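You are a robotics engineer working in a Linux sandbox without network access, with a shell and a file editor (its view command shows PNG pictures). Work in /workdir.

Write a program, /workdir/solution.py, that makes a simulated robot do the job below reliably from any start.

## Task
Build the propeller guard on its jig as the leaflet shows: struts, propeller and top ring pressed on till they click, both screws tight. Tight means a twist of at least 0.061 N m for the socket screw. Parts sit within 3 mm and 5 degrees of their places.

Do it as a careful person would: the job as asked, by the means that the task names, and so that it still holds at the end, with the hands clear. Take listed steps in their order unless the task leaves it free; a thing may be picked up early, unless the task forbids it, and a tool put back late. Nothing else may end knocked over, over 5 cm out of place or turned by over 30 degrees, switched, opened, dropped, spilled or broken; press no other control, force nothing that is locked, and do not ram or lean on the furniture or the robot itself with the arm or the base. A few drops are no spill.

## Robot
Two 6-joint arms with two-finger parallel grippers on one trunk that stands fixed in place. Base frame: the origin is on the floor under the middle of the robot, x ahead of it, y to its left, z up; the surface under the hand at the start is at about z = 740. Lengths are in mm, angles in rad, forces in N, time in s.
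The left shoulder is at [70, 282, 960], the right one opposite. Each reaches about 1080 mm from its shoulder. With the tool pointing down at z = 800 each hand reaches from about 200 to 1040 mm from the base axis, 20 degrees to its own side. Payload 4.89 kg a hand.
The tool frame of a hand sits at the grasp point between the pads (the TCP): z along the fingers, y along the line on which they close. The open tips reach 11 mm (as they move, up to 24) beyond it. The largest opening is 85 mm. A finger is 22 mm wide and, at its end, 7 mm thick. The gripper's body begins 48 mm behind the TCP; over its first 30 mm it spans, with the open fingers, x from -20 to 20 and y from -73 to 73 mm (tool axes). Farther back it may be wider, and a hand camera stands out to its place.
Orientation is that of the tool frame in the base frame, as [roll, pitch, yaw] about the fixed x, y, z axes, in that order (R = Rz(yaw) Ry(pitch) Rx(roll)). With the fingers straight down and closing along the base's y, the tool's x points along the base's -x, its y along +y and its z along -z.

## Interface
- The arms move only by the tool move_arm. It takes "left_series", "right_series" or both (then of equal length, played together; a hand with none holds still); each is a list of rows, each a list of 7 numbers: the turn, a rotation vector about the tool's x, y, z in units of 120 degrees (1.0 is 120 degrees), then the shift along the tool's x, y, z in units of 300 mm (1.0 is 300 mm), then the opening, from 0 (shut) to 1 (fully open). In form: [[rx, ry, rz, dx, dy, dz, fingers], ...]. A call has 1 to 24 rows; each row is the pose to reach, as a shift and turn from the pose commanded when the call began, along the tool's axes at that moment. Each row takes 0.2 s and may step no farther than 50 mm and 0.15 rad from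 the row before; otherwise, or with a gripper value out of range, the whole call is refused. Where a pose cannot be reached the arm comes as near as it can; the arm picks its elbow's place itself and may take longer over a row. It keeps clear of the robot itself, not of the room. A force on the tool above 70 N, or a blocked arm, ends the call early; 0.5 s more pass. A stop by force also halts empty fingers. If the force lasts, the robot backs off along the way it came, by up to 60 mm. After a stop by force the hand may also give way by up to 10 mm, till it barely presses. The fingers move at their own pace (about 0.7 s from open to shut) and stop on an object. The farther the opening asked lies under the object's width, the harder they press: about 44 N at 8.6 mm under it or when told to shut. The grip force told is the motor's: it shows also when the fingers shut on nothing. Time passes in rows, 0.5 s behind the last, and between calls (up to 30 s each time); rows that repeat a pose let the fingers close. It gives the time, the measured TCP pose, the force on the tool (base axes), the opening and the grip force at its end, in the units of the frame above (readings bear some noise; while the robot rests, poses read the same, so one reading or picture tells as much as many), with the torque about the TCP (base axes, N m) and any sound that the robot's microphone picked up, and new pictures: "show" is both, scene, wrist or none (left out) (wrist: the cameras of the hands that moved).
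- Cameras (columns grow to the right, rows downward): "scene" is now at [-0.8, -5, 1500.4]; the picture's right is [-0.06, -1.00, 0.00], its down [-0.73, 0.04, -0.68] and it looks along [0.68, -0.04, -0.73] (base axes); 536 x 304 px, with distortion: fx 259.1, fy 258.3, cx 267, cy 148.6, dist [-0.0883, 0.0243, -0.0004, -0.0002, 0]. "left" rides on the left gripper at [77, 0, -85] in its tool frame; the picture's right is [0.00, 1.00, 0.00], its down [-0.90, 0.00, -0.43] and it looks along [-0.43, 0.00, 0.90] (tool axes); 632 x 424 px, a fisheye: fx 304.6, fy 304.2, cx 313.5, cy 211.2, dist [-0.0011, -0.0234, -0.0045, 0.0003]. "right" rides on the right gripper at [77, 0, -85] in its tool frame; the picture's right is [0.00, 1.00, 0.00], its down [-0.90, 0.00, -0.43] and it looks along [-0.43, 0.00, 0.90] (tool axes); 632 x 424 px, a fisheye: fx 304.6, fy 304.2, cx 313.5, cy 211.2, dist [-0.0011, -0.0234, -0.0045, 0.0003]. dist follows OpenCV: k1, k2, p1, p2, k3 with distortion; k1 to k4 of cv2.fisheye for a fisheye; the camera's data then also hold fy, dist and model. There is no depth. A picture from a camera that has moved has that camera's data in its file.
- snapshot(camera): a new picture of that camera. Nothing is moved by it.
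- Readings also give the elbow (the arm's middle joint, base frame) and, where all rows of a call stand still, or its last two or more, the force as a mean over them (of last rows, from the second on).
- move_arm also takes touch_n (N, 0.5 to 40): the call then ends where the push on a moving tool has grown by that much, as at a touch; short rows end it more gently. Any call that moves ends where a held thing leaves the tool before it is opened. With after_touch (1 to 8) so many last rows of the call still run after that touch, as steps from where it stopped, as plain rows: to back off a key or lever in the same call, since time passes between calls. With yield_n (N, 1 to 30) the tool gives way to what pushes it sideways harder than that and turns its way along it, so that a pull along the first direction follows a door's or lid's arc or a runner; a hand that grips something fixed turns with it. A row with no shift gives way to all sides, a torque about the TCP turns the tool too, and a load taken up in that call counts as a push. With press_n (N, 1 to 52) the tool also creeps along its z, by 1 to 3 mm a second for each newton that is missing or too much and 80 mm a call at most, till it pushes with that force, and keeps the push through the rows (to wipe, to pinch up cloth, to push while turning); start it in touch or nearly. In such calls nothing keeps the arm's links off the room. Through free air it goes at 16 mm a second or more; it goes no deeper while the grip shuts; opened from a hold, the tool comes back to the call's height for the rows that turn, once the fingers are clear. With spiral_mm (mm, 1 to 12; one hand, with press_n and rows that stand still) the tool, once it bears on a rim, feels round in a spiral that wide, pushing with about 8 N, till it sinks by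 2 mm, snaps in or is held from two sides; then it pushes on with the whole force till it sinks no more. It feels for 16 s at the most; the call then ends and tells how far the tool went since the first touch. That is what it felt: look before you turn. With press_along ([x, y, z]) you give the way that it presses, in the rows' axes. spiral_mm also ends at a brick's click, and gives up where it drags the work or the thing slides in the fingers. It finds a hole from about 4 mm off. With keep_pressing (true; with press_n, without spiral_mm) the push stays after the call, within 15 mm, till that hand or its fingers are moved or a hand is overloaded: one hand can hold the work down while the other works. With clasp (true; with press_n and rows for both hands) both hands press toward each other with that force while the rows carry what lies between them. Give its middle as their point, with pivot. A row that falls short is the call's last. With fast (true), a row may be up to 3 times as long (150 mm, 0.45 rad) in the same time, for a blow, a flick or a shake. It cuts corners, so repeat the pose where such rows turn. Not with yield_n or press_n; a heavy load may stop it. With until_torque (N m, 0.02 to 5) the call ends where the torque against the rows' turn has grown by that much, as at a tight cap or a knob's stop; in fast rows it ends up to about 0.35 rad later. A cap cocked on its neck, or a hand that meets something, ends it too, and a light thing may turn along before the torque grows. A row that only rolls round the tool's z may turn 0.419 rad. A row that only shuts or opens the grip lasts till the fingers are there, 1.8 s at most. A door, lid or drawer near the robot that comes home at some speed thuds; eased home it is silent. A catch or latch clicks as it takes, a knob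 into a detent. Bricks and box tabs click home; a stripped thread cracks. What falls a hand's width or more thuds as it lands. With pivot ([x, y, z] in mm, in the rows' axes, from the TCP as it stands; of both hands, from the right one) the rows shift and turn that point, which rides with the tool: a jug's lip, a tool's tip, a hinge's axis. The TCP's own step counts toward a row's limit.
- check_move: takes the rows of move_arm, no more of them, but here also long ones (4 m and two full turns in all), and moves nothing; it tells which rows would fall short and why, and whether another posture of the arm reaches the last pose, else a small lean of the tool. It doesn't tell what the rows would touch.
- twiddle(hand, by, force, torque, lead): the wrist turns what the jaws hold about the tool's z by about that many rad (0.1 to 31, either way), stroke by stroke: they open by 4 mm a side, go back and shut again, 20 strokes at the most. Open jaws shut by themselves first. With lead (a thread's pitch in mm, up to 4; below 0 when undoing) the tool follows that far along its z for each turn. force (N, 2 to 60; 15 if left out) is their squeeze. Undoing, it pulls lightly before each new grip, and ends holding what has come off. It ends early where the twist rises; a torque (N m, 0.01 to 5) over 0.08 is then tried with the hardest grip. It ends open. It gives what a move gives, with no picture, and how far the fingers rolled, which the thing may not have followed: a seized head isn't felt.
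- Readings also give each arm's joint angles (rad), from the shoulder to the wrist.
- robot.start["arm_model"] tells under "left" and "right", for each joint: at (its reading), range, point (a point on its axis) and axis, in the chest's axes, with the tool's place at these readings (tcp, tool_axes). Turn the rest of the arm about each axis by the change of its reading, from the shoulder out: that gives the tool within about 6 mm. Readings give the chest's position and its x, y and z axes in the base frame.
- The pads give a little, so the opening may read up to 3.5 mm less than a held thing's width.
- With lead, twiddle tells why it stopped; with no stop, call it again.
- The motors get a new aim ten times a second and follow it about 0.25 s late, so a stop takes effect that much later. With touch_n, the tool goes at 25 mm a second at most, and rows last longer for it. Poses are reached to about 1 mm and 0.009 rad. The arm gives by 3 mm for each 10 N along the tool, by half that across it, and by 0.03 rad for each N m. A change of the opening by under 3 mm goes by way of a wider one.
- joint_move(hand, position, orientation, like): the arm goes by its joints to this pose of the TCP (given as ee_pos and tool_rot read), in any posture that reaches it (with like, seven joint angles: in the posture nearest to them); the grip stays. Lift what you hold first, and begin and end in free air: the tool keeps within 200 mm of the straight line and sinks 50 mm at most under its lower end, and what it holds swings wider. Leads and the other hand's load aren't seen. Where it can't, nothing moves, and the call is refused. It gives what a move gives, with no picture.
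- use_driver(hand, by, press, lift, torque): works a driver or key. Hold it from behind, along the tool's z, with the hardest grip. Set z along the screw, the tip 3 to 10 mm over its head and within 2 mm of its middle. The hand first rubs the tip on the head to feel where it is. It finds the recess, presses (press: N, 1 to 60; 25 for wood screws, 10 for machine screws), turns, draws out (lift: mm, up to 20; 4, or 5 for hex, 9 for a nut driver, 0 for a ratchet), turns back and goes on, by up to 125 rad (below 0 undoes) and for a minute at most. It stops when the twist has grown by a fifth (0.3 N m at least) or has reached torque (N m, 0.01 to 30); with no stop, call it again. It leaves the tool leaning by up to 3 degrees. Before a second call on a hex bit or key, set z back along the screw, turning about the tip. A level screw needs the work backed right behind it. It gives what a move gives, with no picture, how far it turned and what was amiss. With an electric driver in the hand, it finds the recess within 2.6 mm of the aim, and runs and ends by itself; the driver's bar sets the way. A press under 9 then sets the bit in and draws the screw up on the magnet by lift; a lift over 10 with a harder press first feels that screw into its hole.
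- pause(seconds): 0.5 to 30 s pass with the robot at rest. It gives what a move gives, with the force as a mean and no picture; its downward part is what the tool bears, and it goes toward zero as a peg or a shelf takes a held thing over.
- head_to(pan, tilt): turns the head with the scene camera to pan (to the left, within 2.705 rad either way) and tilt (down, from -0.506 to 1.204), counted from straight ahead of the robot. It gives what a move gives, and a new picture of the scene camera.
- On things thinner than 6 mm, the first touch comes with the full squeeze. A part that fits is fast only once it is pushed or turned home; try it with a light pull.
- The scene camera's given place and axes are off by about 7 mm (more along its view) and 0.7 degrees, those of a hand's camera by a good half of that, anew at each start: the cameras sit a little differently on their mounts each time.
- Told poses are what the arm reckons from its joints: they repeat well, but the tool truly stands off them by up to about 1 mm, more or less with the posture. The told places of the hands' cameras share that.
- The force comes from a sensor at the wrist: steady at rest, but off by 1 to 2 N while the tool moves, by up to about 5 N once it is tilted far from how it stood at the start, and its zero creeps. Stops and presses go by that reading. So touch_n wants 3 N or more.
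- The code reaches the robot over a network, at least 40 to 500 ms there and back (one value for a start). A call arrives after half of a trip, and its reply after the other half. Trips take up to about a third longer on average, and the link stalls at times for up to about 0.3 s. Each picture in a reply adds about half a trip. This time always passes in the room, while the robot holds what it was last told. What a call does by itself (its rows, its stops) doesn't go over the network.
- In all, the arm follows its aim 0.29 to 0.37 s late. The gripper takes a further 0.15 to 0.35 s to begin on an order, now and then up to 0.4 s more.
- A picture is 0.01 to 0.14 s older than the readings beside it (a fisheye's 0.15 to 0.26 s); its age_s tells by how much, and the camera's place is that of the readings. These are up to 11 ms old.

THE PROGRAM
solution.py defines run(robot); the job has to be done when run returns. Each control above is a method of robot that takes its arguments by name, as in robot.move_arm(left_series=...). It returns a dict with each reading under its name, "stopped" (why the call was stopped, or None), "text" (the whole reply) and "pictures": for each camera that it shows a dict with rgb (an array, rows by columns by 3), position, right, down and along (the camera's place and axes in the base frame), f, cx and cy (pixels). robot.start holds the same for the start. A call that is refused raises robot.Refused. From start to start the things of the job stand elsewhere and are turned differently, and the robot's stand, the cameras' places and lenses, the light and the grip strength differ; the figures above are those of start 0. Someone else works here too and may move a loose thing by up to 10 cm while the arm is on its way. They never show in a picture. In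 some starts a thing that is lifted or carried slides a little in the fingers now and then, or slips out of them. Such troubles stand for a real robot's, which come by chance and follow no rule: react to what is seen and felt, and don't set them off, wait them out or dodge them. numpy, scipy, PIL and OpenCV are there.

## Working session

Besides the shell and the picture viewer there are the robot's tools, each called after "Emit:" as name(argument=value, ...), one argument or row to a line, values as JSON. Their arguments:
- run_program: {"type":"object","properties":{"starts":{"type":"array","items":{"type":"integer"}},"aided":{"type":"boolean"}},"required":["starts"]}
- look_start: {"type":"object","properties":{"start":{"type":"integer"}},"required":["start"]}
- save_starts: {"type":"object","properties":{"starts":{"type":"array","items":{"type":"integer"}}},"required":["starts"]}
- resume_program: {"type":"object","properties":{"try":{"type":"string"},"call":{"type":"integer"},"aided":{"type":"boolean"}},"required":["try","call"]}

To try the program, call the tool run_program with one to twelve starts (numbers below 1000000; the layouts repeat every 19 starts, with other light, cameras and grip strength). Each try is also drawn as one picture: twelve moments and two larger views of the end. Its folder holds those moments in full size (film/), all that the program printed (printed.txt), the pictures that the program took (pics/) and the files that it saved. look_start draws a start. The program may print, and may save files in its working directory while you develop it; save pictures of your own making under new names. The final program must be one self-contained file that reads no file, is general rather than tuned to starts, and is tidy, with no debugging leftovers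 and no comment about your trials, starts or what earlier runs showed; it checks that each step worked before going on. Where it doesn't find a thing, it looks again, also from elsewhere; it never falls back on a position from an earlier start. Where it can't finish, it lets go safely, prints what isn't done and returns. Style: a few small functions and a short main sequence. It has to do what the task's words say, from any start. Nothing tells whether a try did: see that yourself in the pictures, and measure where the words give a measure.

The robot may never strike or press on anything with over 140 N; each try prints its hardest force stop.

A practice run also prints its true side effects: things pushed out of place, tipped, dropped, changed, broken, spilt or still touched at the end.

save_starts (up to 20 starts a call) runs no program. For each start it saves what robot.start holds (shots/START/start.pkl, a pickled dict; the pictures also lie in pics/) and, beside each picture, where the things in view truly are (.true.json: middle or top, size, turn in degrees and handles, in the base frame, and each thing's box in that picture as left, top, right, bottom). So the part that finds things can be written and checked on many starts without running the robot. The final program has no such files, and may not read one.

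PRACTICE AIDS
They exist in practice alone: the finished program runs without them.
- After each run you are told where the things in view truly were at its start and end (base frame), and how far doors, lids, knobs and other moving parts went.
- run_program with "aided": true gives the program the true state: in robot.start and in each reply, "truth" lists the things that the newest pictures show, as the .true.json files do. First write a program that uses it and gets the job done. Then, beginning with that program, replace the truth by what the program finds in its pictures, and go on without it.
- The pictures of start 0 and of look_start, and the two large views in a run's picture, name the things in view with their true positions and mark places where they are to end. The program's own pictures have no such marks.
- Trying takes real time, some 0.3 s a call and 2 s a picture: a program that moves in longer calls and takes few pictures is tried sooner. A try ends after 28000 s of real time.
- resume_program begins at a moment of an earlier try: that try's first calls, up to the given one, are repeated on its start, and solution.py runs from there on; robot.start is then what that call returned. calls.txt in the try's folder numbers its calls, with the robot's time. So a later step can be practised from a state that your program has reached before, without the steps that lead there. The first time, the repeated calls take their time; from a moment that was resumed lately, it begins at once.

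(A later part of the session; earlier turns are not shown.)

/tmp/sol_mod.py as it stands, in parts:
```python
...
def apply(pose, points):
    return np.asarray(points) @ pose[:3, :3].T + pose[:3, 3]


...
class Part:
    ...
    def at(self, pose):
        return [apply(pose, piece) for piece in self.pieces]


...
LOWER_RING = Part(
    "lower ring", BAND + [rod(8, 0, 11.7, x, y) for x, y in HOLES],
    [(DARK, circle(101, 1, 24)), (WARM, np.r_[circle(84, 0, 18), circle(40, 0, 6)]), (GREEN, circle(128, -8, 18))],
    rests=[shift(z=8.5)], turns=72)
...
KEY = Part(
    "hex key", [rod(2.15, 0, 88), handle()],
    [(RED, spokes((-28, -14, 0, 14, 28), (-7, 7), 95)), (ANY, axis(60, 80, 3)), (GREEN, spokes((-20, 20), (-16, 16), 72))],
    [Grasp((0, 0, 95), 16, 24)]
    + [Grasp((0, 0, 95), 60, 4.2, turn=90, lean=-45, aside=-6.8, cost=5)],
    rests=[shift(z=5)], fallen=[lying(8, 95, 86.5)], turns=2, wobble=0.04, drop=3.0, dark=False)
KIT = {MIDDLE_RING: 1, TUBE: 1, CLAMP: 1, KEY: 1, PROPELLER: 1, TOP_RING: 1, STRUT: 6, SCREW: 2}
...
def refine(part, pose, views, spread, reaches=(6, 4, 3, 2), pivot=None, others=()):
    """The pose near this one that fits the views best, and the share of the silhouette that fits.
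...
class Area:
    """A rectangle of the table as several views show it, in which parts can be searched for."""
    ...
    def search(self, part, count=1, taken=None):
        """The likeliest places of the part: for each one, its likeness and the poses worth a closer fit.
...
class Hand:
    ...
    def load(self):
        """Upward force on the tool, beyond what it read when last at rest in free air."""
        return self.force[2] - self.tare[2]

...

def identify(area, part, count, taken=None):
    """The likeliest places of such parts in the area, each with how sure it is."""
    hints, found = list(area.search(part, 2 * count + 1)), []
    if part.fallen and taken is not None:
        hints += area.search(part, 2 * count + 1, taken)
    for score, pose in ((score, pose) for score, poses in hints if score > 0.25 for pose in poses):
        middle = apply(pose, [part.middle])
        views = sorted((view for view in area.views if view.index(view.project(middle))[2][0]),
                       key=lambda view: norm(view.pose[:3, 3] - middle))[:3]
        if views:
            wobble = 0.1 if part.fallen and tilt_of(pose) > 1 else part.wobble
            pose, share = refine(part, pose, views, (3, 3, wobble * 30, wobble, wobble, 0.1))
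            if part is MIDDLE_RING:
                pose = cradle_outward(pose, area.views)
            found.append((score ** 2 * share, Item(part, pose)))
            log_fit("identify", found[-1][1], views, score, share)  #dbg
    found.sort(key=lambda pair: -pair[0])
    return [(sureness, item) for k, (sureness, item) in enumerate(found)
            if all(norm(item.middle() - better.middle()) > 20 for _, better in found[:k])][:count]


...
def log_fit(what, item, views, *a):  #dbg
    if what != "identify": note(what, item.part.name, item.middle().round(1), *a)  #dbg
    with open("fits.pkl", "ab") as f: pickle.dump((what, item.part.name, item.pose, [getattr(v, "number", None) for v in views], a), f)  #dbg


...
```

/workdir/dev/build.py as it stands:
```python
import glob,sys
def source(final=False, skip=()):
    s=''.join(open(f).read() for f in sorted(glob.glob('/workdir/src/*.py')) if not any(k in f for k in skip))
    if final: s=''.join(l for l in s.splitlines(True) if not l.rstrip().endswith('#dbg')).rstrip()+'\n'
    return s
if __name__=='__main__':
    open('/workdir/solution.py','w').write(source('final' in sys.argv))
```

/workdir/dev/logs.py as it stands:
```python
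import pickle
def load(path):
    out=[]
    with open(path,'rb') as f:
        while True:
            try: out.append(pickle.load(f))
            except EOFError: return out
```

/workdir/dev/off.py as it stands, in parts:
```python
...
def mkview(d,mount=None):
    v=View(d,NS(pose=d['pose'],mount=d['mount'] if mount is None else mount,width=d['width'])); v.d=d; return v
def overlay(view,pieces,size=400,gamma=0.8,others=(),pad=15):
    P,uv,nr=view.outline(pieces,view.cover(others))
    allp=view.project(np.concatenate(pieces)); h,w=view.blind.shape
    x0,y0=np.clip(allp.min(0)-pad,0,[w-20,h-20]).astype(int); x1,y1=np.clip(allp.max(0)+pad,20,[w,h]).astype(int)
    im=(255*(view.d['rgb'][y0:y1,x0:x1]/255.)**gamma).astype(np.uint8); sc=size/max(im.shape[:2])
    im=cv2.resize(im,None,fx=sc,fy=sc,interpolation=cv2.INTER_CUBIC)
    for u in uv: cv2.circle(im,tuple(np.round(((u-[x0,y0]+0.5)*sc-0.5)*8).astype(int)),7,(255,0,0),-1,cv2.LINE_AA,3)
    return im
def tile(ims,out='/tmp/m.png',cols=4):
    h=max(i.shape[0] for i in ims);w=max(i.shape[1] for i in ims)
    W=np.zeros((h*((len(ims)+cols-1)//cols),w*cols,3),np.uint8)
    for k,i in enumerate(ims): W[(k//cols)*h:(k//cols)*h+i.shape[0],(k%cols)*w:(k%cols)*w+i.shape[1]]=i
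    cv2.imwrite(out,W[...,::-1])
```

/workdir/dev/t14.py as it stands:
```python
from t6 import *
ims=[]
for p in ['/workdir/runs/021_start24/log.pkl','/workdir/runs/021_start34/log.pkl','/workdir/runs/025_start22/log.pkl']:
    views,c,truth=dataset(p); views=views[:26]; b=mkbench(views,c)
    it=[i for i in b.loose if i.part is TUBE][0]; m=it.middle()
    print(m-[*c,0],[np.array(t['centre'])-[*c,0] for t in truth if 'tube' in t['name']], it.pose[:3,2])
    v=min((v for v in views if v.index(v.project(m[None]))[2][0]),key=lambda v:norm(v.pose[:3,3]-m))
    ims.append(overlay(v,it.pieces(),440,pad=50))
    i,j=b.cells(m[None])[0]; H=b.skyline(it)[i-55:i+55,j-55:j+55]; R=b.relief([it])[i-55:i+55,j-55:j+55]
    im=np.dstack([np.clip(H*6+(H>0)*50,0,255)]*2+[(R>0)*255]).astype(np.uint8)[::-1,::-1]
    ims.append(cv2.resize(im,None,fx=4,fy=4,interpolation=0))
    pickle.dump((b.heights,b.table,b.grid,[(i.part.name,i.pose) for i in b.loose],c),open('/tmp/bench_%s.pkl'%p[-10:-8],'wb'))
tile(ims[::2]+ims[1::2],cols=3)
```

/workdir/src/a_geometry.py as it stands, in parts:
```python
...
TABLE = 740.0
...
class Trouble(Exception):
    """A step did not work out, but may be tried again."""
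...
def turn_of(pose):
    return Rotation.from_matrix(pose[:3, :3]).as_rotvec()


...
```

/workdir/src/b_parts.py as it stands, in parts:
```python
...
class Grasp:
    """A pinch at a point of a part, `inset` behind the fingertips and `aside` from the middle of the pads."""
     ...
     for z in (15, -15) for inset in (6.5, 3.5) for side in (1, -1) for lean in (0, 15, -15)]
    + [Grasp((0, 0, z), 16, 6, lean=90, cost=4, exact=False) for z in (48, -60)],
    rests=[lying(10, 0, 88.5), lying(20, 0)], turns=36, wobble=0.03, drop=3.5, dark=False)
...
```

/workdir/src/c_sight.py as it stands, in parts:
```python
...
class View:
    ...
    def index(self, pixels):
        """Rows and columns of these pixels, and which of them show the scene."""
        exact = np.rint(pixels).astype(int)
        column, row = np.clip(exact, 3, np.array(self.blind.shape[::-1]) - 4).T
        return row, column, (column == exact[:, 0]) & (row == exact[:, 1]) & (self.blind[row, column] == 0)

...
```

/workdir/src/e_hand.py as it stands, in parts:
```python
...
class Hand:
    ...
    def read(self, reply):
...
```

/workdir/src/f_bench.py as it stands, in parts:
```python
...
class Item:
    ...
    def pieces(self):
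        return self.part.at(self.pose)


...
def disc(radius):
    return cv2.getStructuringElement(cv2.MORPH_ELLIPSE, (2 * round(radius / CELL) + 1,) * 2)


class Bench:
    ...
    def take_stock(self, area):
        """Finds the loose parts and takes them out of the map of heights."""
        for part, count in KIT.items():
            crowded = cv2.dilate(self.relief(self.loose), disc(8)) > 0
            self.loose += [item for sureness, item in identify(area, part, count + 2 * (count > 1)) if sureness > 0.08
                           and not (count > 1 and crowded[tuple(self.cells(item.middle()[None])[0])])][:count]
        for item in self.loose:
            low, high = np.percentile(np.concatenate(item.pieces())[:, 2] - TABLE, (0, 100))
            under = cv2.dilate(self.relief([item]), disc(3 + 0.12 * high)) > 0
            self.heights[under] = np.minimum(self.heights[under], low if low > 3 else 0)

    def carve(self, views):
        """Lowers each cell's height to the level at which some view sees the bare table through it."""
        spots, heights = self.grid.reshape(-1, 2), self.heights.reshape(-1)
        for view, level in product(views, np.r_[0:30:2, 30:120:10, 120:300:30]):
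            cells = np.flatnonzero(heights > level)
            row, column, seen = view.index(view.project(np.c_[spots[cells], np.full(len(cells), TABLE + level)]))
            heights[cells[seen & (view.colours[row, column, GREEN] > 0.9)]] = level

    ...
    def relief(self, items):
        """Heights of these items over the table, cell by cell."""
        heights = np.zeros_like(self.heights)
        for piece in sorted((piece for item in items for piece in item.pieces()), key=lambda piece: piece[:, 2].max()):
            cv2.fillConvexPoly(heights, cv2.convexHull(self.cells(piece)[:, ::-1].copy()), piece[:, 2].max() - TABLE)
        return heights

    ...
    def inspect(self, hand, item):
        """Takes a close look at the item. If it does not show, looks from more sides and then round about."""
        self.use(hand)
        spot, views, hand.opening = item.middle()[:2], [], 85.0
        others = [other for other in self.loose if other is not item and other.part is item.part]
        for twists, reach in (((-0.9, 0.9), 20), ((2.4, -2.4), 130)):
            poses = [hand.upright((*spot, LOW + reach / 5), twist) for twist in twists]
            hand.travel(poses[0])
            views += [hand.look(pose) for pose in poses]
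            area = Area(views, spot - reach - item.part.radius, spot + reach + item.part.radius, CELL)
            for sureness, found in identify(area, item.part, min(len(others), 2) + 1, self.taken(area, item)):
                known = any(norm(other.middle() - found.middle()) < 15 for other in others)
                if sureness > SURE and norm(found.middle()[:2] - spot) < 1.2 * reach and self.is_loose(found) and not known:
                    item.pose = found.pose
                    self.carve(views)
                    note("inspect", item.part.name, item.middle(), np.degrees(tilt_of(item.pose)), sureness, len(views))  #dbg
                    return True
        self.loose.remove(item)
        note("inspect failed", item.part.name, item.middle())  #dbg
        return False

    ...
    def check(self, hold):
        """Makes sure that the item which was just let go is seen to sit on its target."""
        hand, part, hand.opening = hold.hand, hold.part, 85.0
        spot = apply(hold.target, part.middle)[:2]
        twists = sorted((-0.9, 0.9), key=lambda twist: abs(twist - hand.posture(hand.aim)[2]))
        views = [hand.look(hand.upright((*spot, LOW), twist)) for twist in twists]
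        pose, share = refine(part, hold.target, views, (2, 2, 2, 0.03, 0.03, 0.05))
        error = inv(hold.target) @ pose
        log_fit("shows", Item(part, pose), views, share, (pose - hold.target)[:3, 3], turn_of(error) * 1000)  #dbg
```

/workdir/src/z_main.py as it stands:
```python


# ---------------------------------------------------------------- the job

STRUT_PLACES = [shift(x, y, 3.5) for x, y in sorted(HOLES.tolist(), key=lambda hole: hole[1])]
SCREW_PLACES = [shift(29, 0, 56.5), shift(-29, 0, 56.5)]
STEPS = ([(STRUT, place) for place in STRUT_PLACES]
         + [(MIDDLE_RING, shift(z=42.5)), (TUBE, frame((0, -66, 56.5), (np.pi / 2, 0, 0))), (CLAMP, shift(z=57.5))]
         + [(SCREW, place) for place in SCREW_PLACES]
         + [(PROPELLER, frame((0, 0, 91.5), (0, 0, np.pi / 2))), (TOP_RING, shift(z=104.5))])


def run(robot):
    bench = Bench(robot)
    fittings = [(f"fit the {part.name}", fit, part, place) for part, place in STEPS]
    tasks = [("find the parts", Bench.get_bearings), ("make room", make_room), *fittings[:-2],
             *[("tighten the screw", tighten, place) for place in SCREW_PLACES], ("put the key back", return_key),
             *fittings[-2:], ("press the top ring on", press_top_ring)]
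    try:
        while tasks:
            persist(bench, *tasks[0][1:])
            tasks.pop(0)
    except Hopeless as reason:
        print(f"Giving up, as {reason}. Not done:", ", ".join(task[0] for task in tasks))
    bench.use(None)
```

View /tmp/m.png

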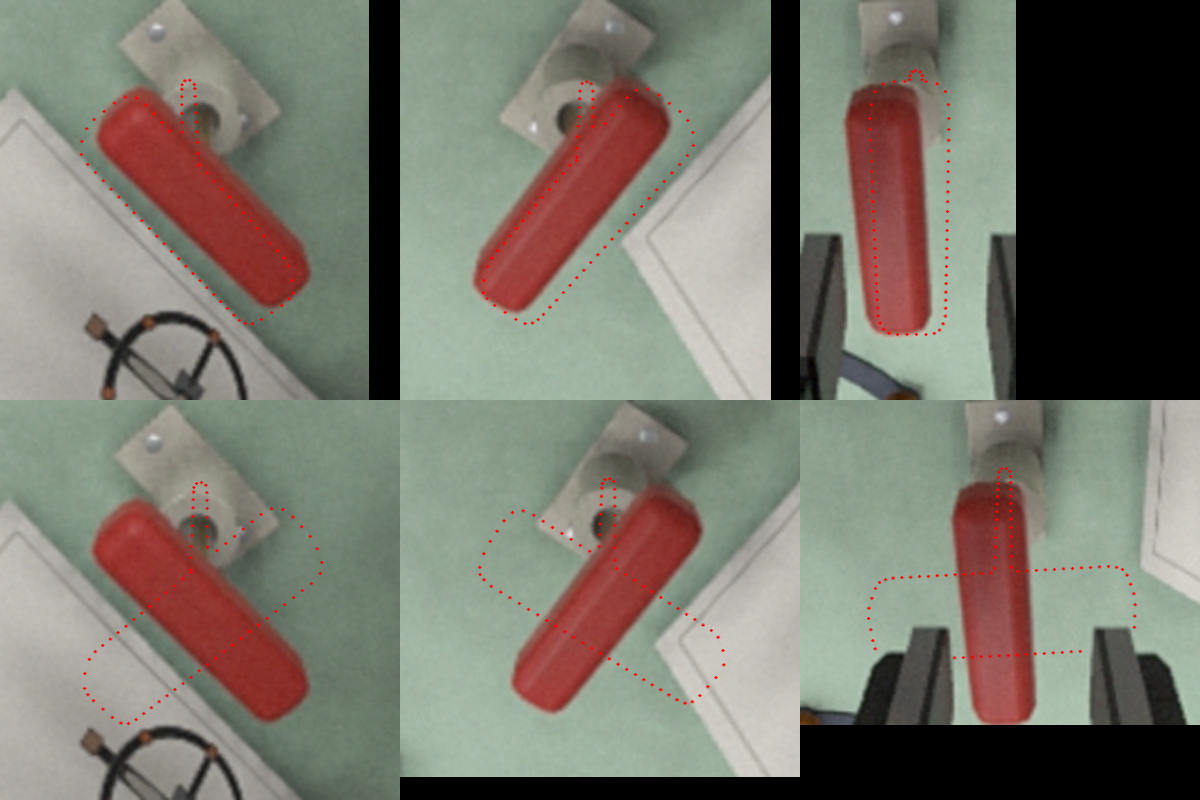

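```bash
cd /workdir/dev && sed -i 's/i,j=b.cells(m\[None\])\[0\];/i,j=b.cells(m[None])[0]; i=max(i,55);/' t14.py && sed -i 's/^from t6 import \*/from t6 import *\nimport pickle/' t14.py && python t14.py
```

```text
[-195.49  -12.08  750.23] [array([-196.,  -12.,  750.])] [-0.01 -1.    0.02]
[-203.5    61.    749.11] [array([-203.,   61.,  750.])] [ 0.01 -1.    0.03]
[-137.08   32.87  758.43] [array([-140.,   33.,  750.])] [ 0.03 -0.99  0.12]
```

View /tmp/m.png

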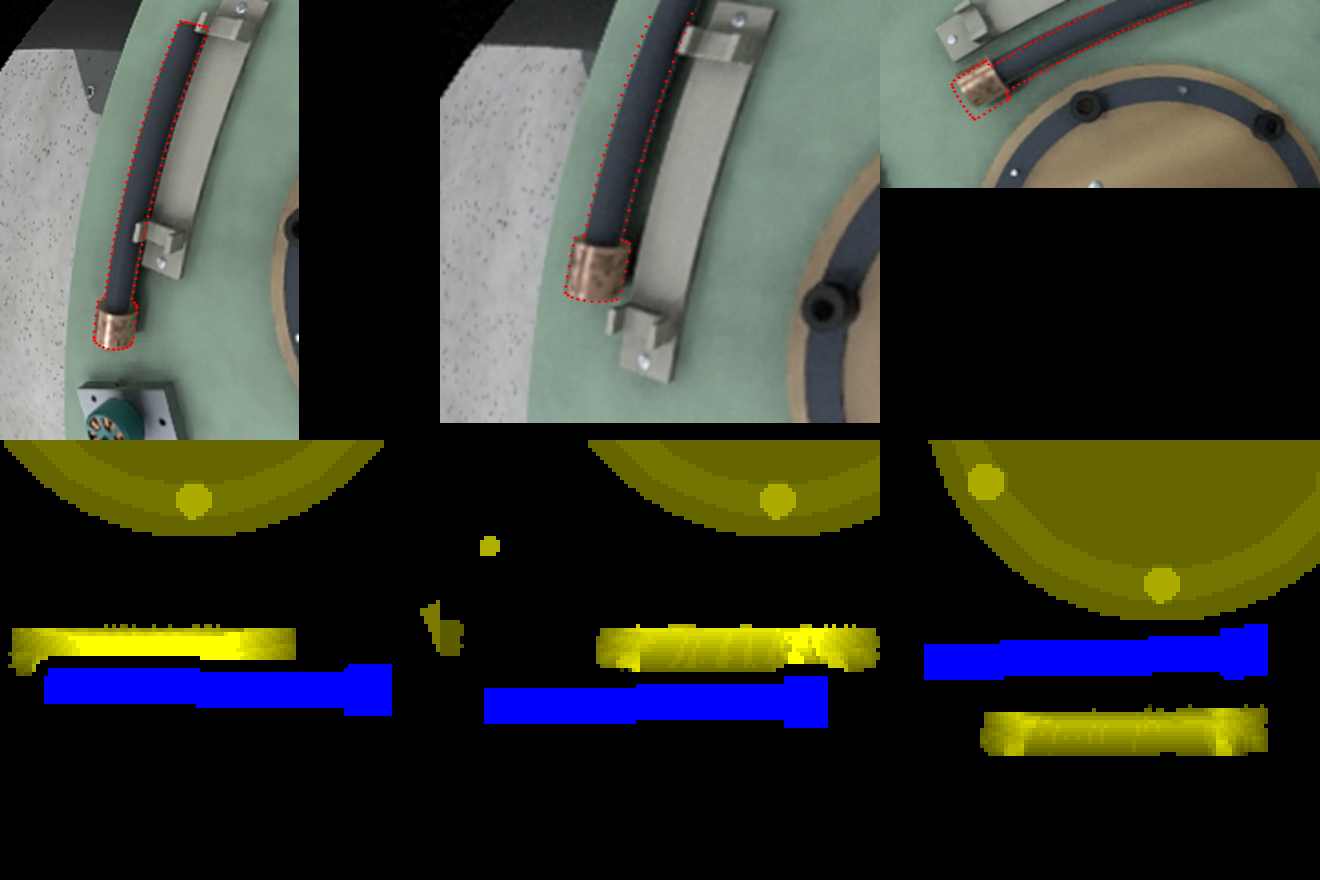

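```bash
cd /workdir && cat > dev/ed.py <<'EOF'
def sub(f,a,b,n=1):
    f='/workdir/src/'+f; s=open(f).read(); assert s.count(a)>=1,(f,a); open(f,'w').write(s.replace(a,b,n))
def between(f,a,b,new):
    f='/workdir/src/'+f; s=open(f).read(); i=s.index(a); j=s.index(b,i) if b else len(s); open(f,'w').write(s[:i]+new+s[j:])
A,B,C,E,F,G,H,Z='a_geometry.py b_parts.py c_sight.py e_hand.py f_bench.py g_plan.py h_work.py z_main.py'.split()
EOF
cd dev && python - <<'EOF'
from ed import *
sub(B,'''    + [Grasp((0, 0, z), 16, 6, lean=90, cost=4, exact=False) for z in (48, -60)],''','''    + [Grasp((0, 0, z), 24 if z > 65 else 16, 4, lean=lean, cost=abs(z) / 15, exact=False)
       for z in (50, 75, 82, -45, -60, -70, -80) for lean in (90, -90)],''')
sub(F,'''        for item in self.loose:
            low, high = np.percentile(np.concatenate(item.pieces())[:, 2] - TABLE, (0, 100))
            under = cv2.dilate(self.relief([item]), disc(3 + 0.12 * high)) > 0
            self.heights[under] = np.minimum(self.heights[under], low if low > 3 else 0)
''','''        for item in self.loose:
            self.clear_under(item)

    def clear_under(self, item):
        low, high = np.percentile(np.concatenate(item.pieces())[:, 2] - TABLE, (0, 100))
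        under = cv2.dilate(self.relief([item]), disc(3 + 0.12 * high)) > 0
        under &= norm(self.grid - self.jig[:2, 3], axis=2) > 120
        self.heights[under] = np.minimum(self.heights[under], low if low > 3 else 0)
''')
sub(F,'''                    self.carve(views)
''','''                    self.carve(views)
                    self.clear_under(item)
''')
sub(F,'''        log_fit("shows", Item(part, pose), views, share, (pose - hold.target)[:3, 3], turn_of(error) * 1000)  #dbg
''','''        log_fit("shows", Item(part, pose), views, share, (pose - hold.target)[:3, 3], turn_of(error) * 1000)  #dbg
        if share < 0.3 or norm(error[:3, 3]) > 2.8:
            self.loose.append(Item(part, pose))
            raise Trouble(f"the {part.name} does not sit right")
''')
EOF
python t6.py 2>&1 | grep -o "tube [^|]*"; python build.py
```

```text
tube 1.1/2.1 
tube 1.1/2.1 
tube 1.1/2.6 
tube 6.1/6.1 
tube 1.2/1.2 
tube 6.1/6.1 
tube 1.1/1.1 
tube 5.9/8.8 
```

Emit:
run_program(
  starts=[21,22,23],
  aided=true,
)

```text
start 21: the program ran to its end; ended at 1233 s after 439 calls; force stops 0; side effects: none; picture: runs/026_start21/film.png
truly, at the start (base frame, mm): spoked middle ring middle [623.0, 216.0, 751.0], turned 77.0 degrees; carbon arm tube middle [438.0, -130.0, 760.0], turned -90.0 degrees; motor clamp middle [573.0, -344.0, 761.0], turned -99.0 degrees; guard strut middle [443.0, 258.0, 802.0], turned -90.0 degrees; guard strut middle [443.0, 213.0, 802.0], turned -90.0 degrees; guard strut middle [443.0, 168.0, 802.0], turned -90.0 degrees; guard strut middle [443.0, 123.0, 802.0], turned -90.0 degrees; guard strut middle [443.0, 78.0, 802.0], turned -90.0 degrees; guard strut middle [443.0, 33.0, 802.0], turned -90.0 degrees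; socket screw middle [671.0, -286.0, 750.0], turned -57.0 degrees; socket screw middle [521.0, 12.0, 750.0], turned -16.0 degrees; white propeller middle [386.0, -328.0, 748.0], turned -85.0 degrees; top guard ring middle [641.0, -538.0, 747.0], turned -177.0 degrees; red hex key middle [735.0, -322.0, 797.0], turned -90.0 degrees; leaflet middle [890.0, -156.0, 873.0], turned -92.0 degrees; lower guard ring middle [613.0, -150.0, 754.0], turned -90.0 degrees
truly, at the end (base frame, mm): spoked middle ring middle [614.0, -150.0, 802.0], turned -90.0 degrees; carbon arm tube middle [614.0, -216.0, 805.0], turned -90.0 degrees; motor clamp middle [613.0, -150.0, 827.0], turned -90.0 degrees; guard strut middle [563.0, -62.0, 807.0], turned -123.0 degrees; guard strut middle [664.0, -62.0, 807.0], turned -118.0 degrees; guard strut middle [512.0, -150.0, 807.0], turned -121.0 degrees; guard strut middle [714.0, -150.0, 807.0], turned -116.0 degrees; guard strut middle [563.0, -237.0, 807.0], turned -120.0 degrees; guard strut middle [664.0, -237.0, 807.0], turned -123.0 degrees; socket screw middle [643.0, -150.0, 815.0], turned -22.0 degrees; socket screw middle [585.0, -150.0, 815.0], turned -29.0 degrees; white propeller middle [386.0, -328.0, 748.0], turned -85.0 degrees; top guard ring middle [641.0, -538.0, 747.0], turned -177.0 degrees; red hex key middle [735.0, -322.0, 797.0], turned -90.0 degrees
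Giving up, as no hex key is to be seen. Not done: tighten the screw, tighten the screw, put the key back, fit the propeller, fit the top ring, press the top ring on

start 22: the program ran to its end; ended at 1157 s after 468 calls; force stops 0; side effects: none; picture: runs/026_start22/film.png
truly, at the start (base frame, mm): spoked middle ring middle [735.0, 184.0, 751.0], turned -89.0 degrees; carbon arm tube middle [623.0, -67.0, 750.0], turned -91.0 degrees; motor clamp middle [628.0, -268.0, 761.0], turned 164.0 degrees; guard strut middle [593.0, 308.0, 802.0], turned -90.0 degrees; guard strut middle [593.0, 262.0, 802.0], turned -90.0 degrees; guard strut middle [593.0, 217.0, 802.0], turned -90.0 degrees; guard strut middle [593.0, 172.0, 802.0], turned -90.0 degrees; guard strut middle [593.0, 127.0, 802.0], turned -90.0 degrees; guard strut middle [593.0, 82.0, 802.0], turned -90.0 degrees; socket screw middle [677.0, 54.0, 750.0], turned -118.0 degrees; white propeller middle [763.0, -463.0, 748.0], turned 117.0 degrees; top guard ring middle [787.0, -476.0, 747.0], turned -69.0 degrees; lower guard ring middle [763.0, -100.0, 754.0], turned -90.0 degrees; red hex key middle [885.0, -272.0, 797.0], turned -90.0 degrees
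truly, at the end (base frame, mm): spoked middle ring middle [763.0, -100.0, 802.0], turned -90.0 degrees; carbon arm tube middle [763.0, -167.0, 805.0], turned -90.0 degrees; motor clamp middle [763.0, -100.0, 827.0], turned 90.0 degrees; guard strut middle [712.0, -13.0, 807.0], turned -120.0 degrees; guard strut middle [813.0, -13.0, 807.0], turned -119.0 degrees; guard strut middle [662.0, -100.0, 807.0], turned -120.0 degrees; guard strut middle [864.0, -100.0, 807.0], turned -120.0 degrees; guard strut middle [712.0, -188.0, 807.0], turned -118.0 degrees; guard strut middle [813.0, -187.0, 807.0], turned -111.0 degrees; socket screw middle [734.0, -100.0, 815.0], turned 178.0 degrees; socket screw middle [792.0, -100.0, 815.0], turned -111.0 degrees; white propeller middle [763.0, -463.0, 748.0], turned 117.0 degrees; top guard ring middle [787.0, -476.0, 747.0], turned -69.0 degrees
Trying again: the screw does not sit right
Giving up, as no screw is to be seen. Not done: fit the screw, tighten the screw, tighten the screw, put the key back, fit the propeller, fit the top ring, press the top ring on

start 23: the program ran to its end; ended at 1096 s after 442 calls; force stops 0; side effects: none; picture: runs/026_start23/film.png
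truly, at the start (base frame, mm): spoked middle ring middle [670.0, 381.0, 751.0], turned -88.0 degrees; carbon arm tube middle [487.0, 70.0, 760.0], turned -90.0 degrees; motor clamp middle [484.0, -142.0, 761.0], turned 10.0 degrees; guard strut middle [493.0, 458.0, 802.0], turned -90.0 degrees; guard strut middle [493.0, 413.0, 802.0], turned -90.0 degrees; guard strut middle [493.0, 368.0, 802.0], turned -90.0 degrees; guard strut middle [493.0, 323.0, 802.0], turned -90.0 degrees; guard strut middle [493.0, 278.0, 802.0], turned -90.0 degrees; guard strut middle [493.0, 233.0, 802.0], turned -90.0 degrees; socket screw middle [601.0, 216.0, 750.0], turned 46.0 degrees; white propeller middle [703.0, -271.0, 748.0], turned 120.0 degrees; top guard ring middle [676.0, -286.0, 747.0], turned -82.0 degrees; lower guard ring middle [663.0, 50.0, 754.0], turned -90.0 degrees; red hex key middle [785.0, -122.0, 797.0], turned -90.0 degrees
truly, at the end (base frame, mm): spoked middle ring middle [663.0, 50.0, 802.0], turned -90.0 degrees; carbon arm tube middle [663.0, -15.0, 805.0], turned -90.0 degrees; motor clamp middle [664.0, 51.0, 827.0], turned 90.0 degrees; guard strut middle [612.0, 138.0, 807.0], turned -123.0 degrees; guard strut middle [713.0, 138.0, 807.0], turned -126.0 degrees; guard strut middle [562.0, 50.0, 807.0], turned -164.0 degrees; guard strut middle [764.0, 50.0, 807.0], turned -124.0 degrees; guard strut middle [613.0, -37.0, 807.0], turned -116.0 degrees; guard strut middle [714.0, -37.0, 807.0], turned -123.0 degrees; socket screw middle [600.0, 214.0, 750.0], turned 52.0 degrees; socket screw middle [692.0, 50.0, 815.0], turned -162.0 degrees; white propeller middle [703.0, -271.0, 748.0], turned 120.0 degrees; top guard ring middle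 [676.0, -286.0, 747.0], turned -82.0 degrees
Trying again: the motor clamp is not where it was
Trying again: the screw does not sit right
Trying again: the screw does not go in
Trying again: the screw does not go in
Giving up, as too many mishaps. Not done: fit the screw, fit the screw, tighten the screw, tighten the screw, put the key back, fit the propeller, fit the top ring, press the top ring on
```

```bash
cd /workdir; cut -c1-200 runs/026_start21/notes.txt | sed -n '/inspect screw/,$p' | grep -v anchor| tail -22;  echo; cut -c1-200 runs/026_start22/notes.txt | sed -n '/inspect motor/,$p' | grep -v anchor | head -24; echo;  cut -c1-200 runs/026_start23/notes.txt | sed -n '/inspect motor/,$p' | grep -v anchor | head -40
```

```text
[81] held motor clamp [ 613.4 -150.   846.5] 0.81 0.81 0.81 [0.01 0.14 0.04] [-0.16 -0.24 -0.96]
[81] touch motor clamp True -0.16 [-1.  -0.9  1.3] 
[83] shows motor clamp [ 613.1 -150.3  827.5] 0.84 [ 0.05 -0.33  0.28] [-0.18 -5.03  2.1 ]
[85] inspect screw [ 553.96 -410.77  750.49] 0.14 0.51 2
[85] plan screw right 2.52 0.14 0.0
[86] take screw [ 554.7 -410.3  750.5] 0.58 [0.75 0.43 0.01]
[86] grip screw 8.0 [-0.6 -0.7  0. ] [ 0.33 -0.18 -0.37]
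[87] held screw [ 642.5 -149.6  863.1] 0.73 0.73 0.8 [-0.06  0.36 -0.29] [-0.07 -0.09 -0.02]
[87] touch screw True 4.5 [-0.4 -0.7  0.6] 
[89] shows screw [ 642.9 -150.2  814.7] 0.49 [ 0.61 -0.31 -0.8 ] [-0.35 12.87  0.04]
[91] inspect screw [520.92  11.44 750.48] 0.06 0.45 2
[91] plan screw right 5.01 0.06 0.0
[92] take screw [521.   11.3 750.5] 0.36 [ 0.05 -0.13 -0.01]
[92] grip screw 8.0 [-0.3 -0.7 -0.5] [-0.08  0.01 -0.16]
[93] held screw [ 583.7 -149.5  861.8] 0.41 0.41 0.5 [-0.03  0.1  -0.21] [-0.02 -0.    0.  ]
[93] touch screw True 4.51 [ 0.1 -1.   0.5] 
[95] shows screw [ 584.9 -150.3  814.2] 0.55 [ 0.59 -0.38 -1.3 ] [ 2.89 15.35 -0.33]
[99] inspect failed hex key [ 733.5  -321.39  796.12]
[119] inspect failed hex key [ 742.89 -347.04  796.16]
[123] inspect failed hex key [ 733.87 -322.24  795.88]
[143] inspect failed hex key [ 739.28 -348.52  796.19]
[147] inspect failed hex key [ 734.76 -321.93  795.46]

[79] inspect motor clamp [ 628.1  -268.42  761.17] 0.22 0.74 2
[79] plan motor clamp right 0.3 0.22 0.0
[80] take motor clamp [ 628.5 -267.9  761.2] 0.74 [0.36 0.53 0.04]
[80] grip motor clamp 34.7 [ 0.2 -0.1 -0.4] [-0.02 -0.13  0.08]
[81] held motor clamp [763.7 -99.7 846.2] 0.81 0.81 0.7 [0.11 0.1  0.25] [-0.04 -0.22  1.67]
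[81] touch motor clamp True -0.47 [-0.3  0.   0.7] 
[83] shows motor clamp [ 763.6 -100.6  827.3] 0.87 [-0.13 -0.63  0.02] [4.18 2.22 5.5 ]
[85] inspect screw [677.42  54.69 750.46] 0.03 0.47 2
[85] plan screw right 2.61 0.03 0.0
[86] take screw [677.1  54.4 750.4] 0.45 [-0.33 -0.3  -0.02]
[86] grip screw 7.6 [0.2 0.2 0.4] [ 0.27  0.08 -0.11]
[87] held screw [ 792.8 -100.7  861.1] 0.37 0.37 0.35 [ 0.05 -0.13  0.33] [ 0.02  0.03 -0.01]
[87] touch screw True 12.36 [-0.3 -0.5  0.8] 
[88] held screw [ 792.4 -100.8  827.3] 0.67 0.28 0.67 [ 0.2  -0.21  0.95] [-1.96 45.35  0.95]
[89] held screw [ 794.5 -100.3  859.4] 0.93 0.53 0.93 [ 0.22 -0.25  3.38] [   3.55 -248.05   11.46]
[89] touch screw True 8.76 [ 0.  -0.5  1.7] 
[90] held screw [ 792.2 -100.4  827.6] 0.53 0.53 0.56 [0.05 0.06 0.27] [-0.07  0.05 -0.01]
[91] held screw [ 792.3 -100.   861.2] 0.37 0.37 0.6 [ 0.04 -0.11  0.3 ] [ 0.01  0.   -0.01]
[91] touch screw True 12.49 [-0.2 -0.4  1.5] 
[92] held screw [ 794.  -100.2  828.3] 0.42 0.42 0.5 [-0.01 -0.11  0.03] [ 0.02 -0.08 -0.01]
[93] held screw [793.8 -99.7 860.5] 0.73 0.37 0.73 [-0.05 -0.09  0.65] [  -4.19 -125.96   -6.86]
[93] touch screw True 5.81 [ 0.1 -0.3  1.1] 
[95] shows screw [ 792.4 -100.6  815.3] 0.56 [-0.55 -0.52 -0.22] [-3.7  14.13  0.08]
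[97] inspect screw [898.79 188.19 750.47] 0.1 0.45 2

[80] inspect motor clamp [ 484.25 -141.72  761.34] 0.13 0.58 2
[80] plan motor clamp left 0.19 0.13 0.0
[81] take motor clamp [ 484.3 -141.7  761.3] 0.0 [0. 0. 0.]
[81] TROUBLE the motor clamp is not where it was
[85] inspect motor clamp [ 577.37 -149.87  761.34] 0.17 0.57 4
[85] plan motor clamp left 0.2 0.17 0.0
[86] take motor clamp [ 577.4 -150.1  761.4] 0.72 [ 0.05 -0.26  0.11]
[86] grip motor clamp 34.8 [-0.7  0.   0.8] [0.29 0.46 0.05]
[87] held motor clamp [663.4  50.1 846.5] 0.87 0.87 0.69 [ 0.14 -0.02 -0.13] [-0.   0.1 -1.7]
[87] touch motor clamp True 0.11 [-1.6 -0.1  1.6] 
[89] shows motor clamp [663.1  51.2 827.4] 0.78 [-0.05  0.72  0.11] [-1.01 -3.21  5.1 ]
[91] inspect screw [697.67 213.64 750.47] 0.1 0.49 2
[91] plan screw left 2.63 0.1 0.0
[92] take screw [697.7 213.  750.4] 0.47 [ 0.07 -0.64 -0.03]
[92] grip screw 8.0 [-1.4 -0.4  0.8] [ 0.37 -0.07  0.1 ]
[93] held screw [691.9  51.3 859.1] 0.38 0.2 0.63 [-0.02  0.4   2.29] [-0.1   0.02  0.03]
[93] touch screw True 1.7 [-2.4  0.6  1.5] 
[95] shows screw [692.5  51.5 812.9] 0.37 [ 0.21  1.17 -2.6 ] [4.28 4.47 0.04]
[95] TROUBLE the screw does not sit right
[99] inspect failed screw [692.47  51.47 812.9 ]
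[101] inspect screw [600.3  216.05 750.46] 0.11 0.57 2
[101] plan screw left 2.63 0.11 0.0
[102] take screw [600.7 216.4 750.4] 0.56 [ 0.45  0.33 -0.02]
[102] grip screw 8.0 [-1.1  0.5  1.4] [ 0.16  0.25 -0.03]
[103] held screw [693.3  50.5 858.4] 0.72 0.24 0.72 [-0.33  0.01  3.3 ] [   5.17 -145.71    9.95]
[103] touch screw True 17.45 [-1.8  0.5  2.3] 
[104] held screw [690.6  51.1 831.9] 0.5 0.32 0.71 [-0.81 -0.06  4.4 ] [ 0.06 -0.07  0.03]
[105] held screw [691.8  51.1 865.6] 0.52 0.52 0.68 [0.05 0.03 0.32] [-0.04 -0.    0.01]
[105] touch screw True 19.08 [-1.6  0.2  0.9] 
[106] held screw [691.8  50.7 834.8] 0.48 0.48 0.75 [0.03 0.07 0.16] [-0.07  0.05 -0.  ]
[107] held screw [692.7  50.3 859.6] 0.43 0.33 0.52 [-0.01  0.37  2.37] [-0.11  0.01 -0.04]
[107] touch screw True 17.93 [-2.7  0.8  1. ] 
[108] held screw [692.6  50.6 833.3] 0.68 0.48 0.57 [-0.01 -0.01  2.55] [ 0.03 -0.09  0.02]
[109] held screw [692.8  50.4 863.8] 0.27 0.27 0.41 [0.   0.18 0.03] [-0.07 -0.03 -0.01]
[109] touch screw True 14.95 [-2.3 -0.5  1.4] 
[110] held screw [691.9  51.1 830.3] 0.64 0.52 0.59 [ 0.02 -0.14  2.66] [ 0.07 -0.   -0.  ]
[111] held screw [692.6  51.6 863.2] 0.67 0.33 0.67 [0.07 0.14 0.8 ] [  2.56 -78.5    2.91]
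[111] touch screw True 19.65 [-1.5 -0.3  1.5] 
[112] held screw [691.5  51.7 835.8] 0.67 0.67 0.44 [ 0.05 -0.04  0.36] [-0.    0.01  0.02]
[112] TROUBLE the screw does not go in
```

```bash
cd /workdir/dev && cat > scr.py <<'EOF'
import sys
from off import *
# usage: scr.py part what run:view ...
PARTS={p.name:p for p in [*KIT,LOWER_RING]}; ims=[]; cache={}
for a in sys.argv[2:]:
    r,ks=a.split(':')
    L=load(f'/workdir/runs/{r}/log.pkl'); F=load(f'/workdir/runs/{r}/fits.pkl')
    for k in map(int,ks.split(',')):
        fs=[f for f in F if k in f[3] and f[1]==sys.argv[1]]
        f=max(fs,key=lambda f:f[4][0]**2*f[4][1]) if fs[0][0]=='identify' else fs[0]
        im=overlay(mkview(L[k]),PARTS[f[1]].at(f[2]),300,pad=20); cv2.putText(im,f'{k} {f[0]}',(3,14),0,0.5,(255,255,0),1); ims.append(im)
tile(ims,cols=5)
EOF
python scr.py screw 026_start21:85,86,87,88,92 026_start22:85,86,87,88,92,98,99,100 026_start23:91,92,93,94,102,103,104; cut -c1-200 ../runs/026_start22/notes.txt | sed -n '/^.97. inspect/,$p' | grep -v anchor | head -8
```

```text
[97] inspect screw [898.79 188.19 750.47] 0.1 0.45 2
[97] plan screw left 5.52 0.1 0.0
[98] take screw [898.8 189.2 750.4] 0.47 [ 0.01  1.03 -0.03]
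[98] grip screw 8.1 [-0.6 -0.2 -0.7] [ 0.32 -0.14 -0.19]
[99] held screw [735.2 -99.7 862.8] 0.57 0.57 0.81 [-0.09 -0.   -0.64] [ 0.02 -0.07  0.  ]
[99] touch screw True 4.66 [-0.5 -0.1  0.4] 
[101] shows screw [ 735.1 -100.   812.6] 0.43 [ 0.31  0.04 -2.89] [ 6.48 -0.27  0.14]
[101] TROUBLE the screw does not sit right
```

View /tmp/m.png

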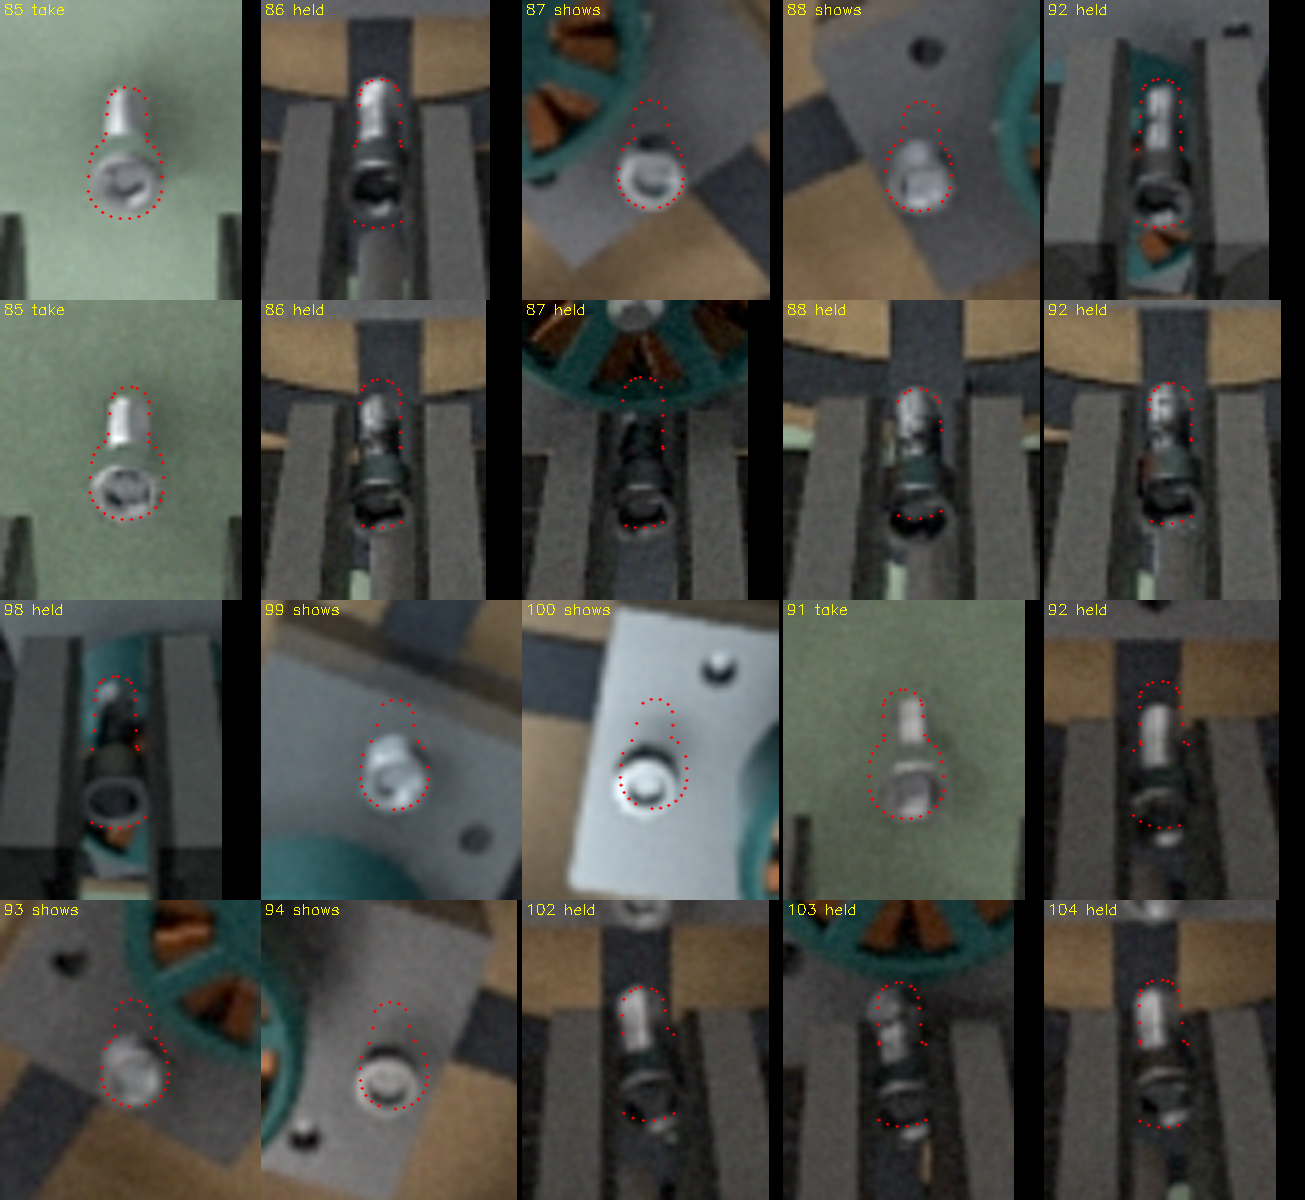

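```bash
cd /workdir/dev && cat > t15.py <<'EOF'
from off import *
import os; os.chdir('/tmp')
for run,ks in (('026_start21',(95,96)),('026_start21',(95,96,97,98)),('025_start21',(92,93))):
    L=load(f'/workdir/runs/{run}/log.pkl'); vs=[mkview(L[k]) for k in ks]
    A=Area(vs,np.array([735,-322])-75,np.array([735,-322])+75,2)
    for s,poses in A.search(KEY,1):
        for p in poses:
            print(s,p[:3,3],np.degrees(turn_of(p)))
            for reaches in ((6,4,3,2),(10,7,5,3,2)):
                q,sh=refine(KEY,p,vs[:3],(3,3,1.2,.04,.04,.1),reaches); print('   ',round(sh,2),apply(q,KEY.middle),np.degrees(turn_of(q)))
tile([overlay(v,KEY.at(q),400) for v in vs],cols=2)
EOF
python t15.py
```

```text
0.7816977 [ 732. -317.  745.] [  0.     0.   107.03]
    0.2 [ 731.07 -316.29  796.17] [  2.79   1.8  100.34]
    0.46 [ 730.84 -319.62  795.35] [ 5.46  0.46 91.94]
0.7382644 [ 732. -319.  745.] [  0.     0.   107.03]
    0.24 [ 732.45 -320.62  796.46] [ 1.67 -0.36 99.68]
    0.49 [ 729.99 -320.65  795.63] [ 5.3  2.4 89.5]
0.7724255 [ 732. -327.  745.] [ 0.    0.   72.97]
    0.2 [ 733.11 -327.86  796.66] [-1.17  0.04 74.91]
    0.61 [ 733.95 -324.58  794.65] [-3.85  3.37 88.12]
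```

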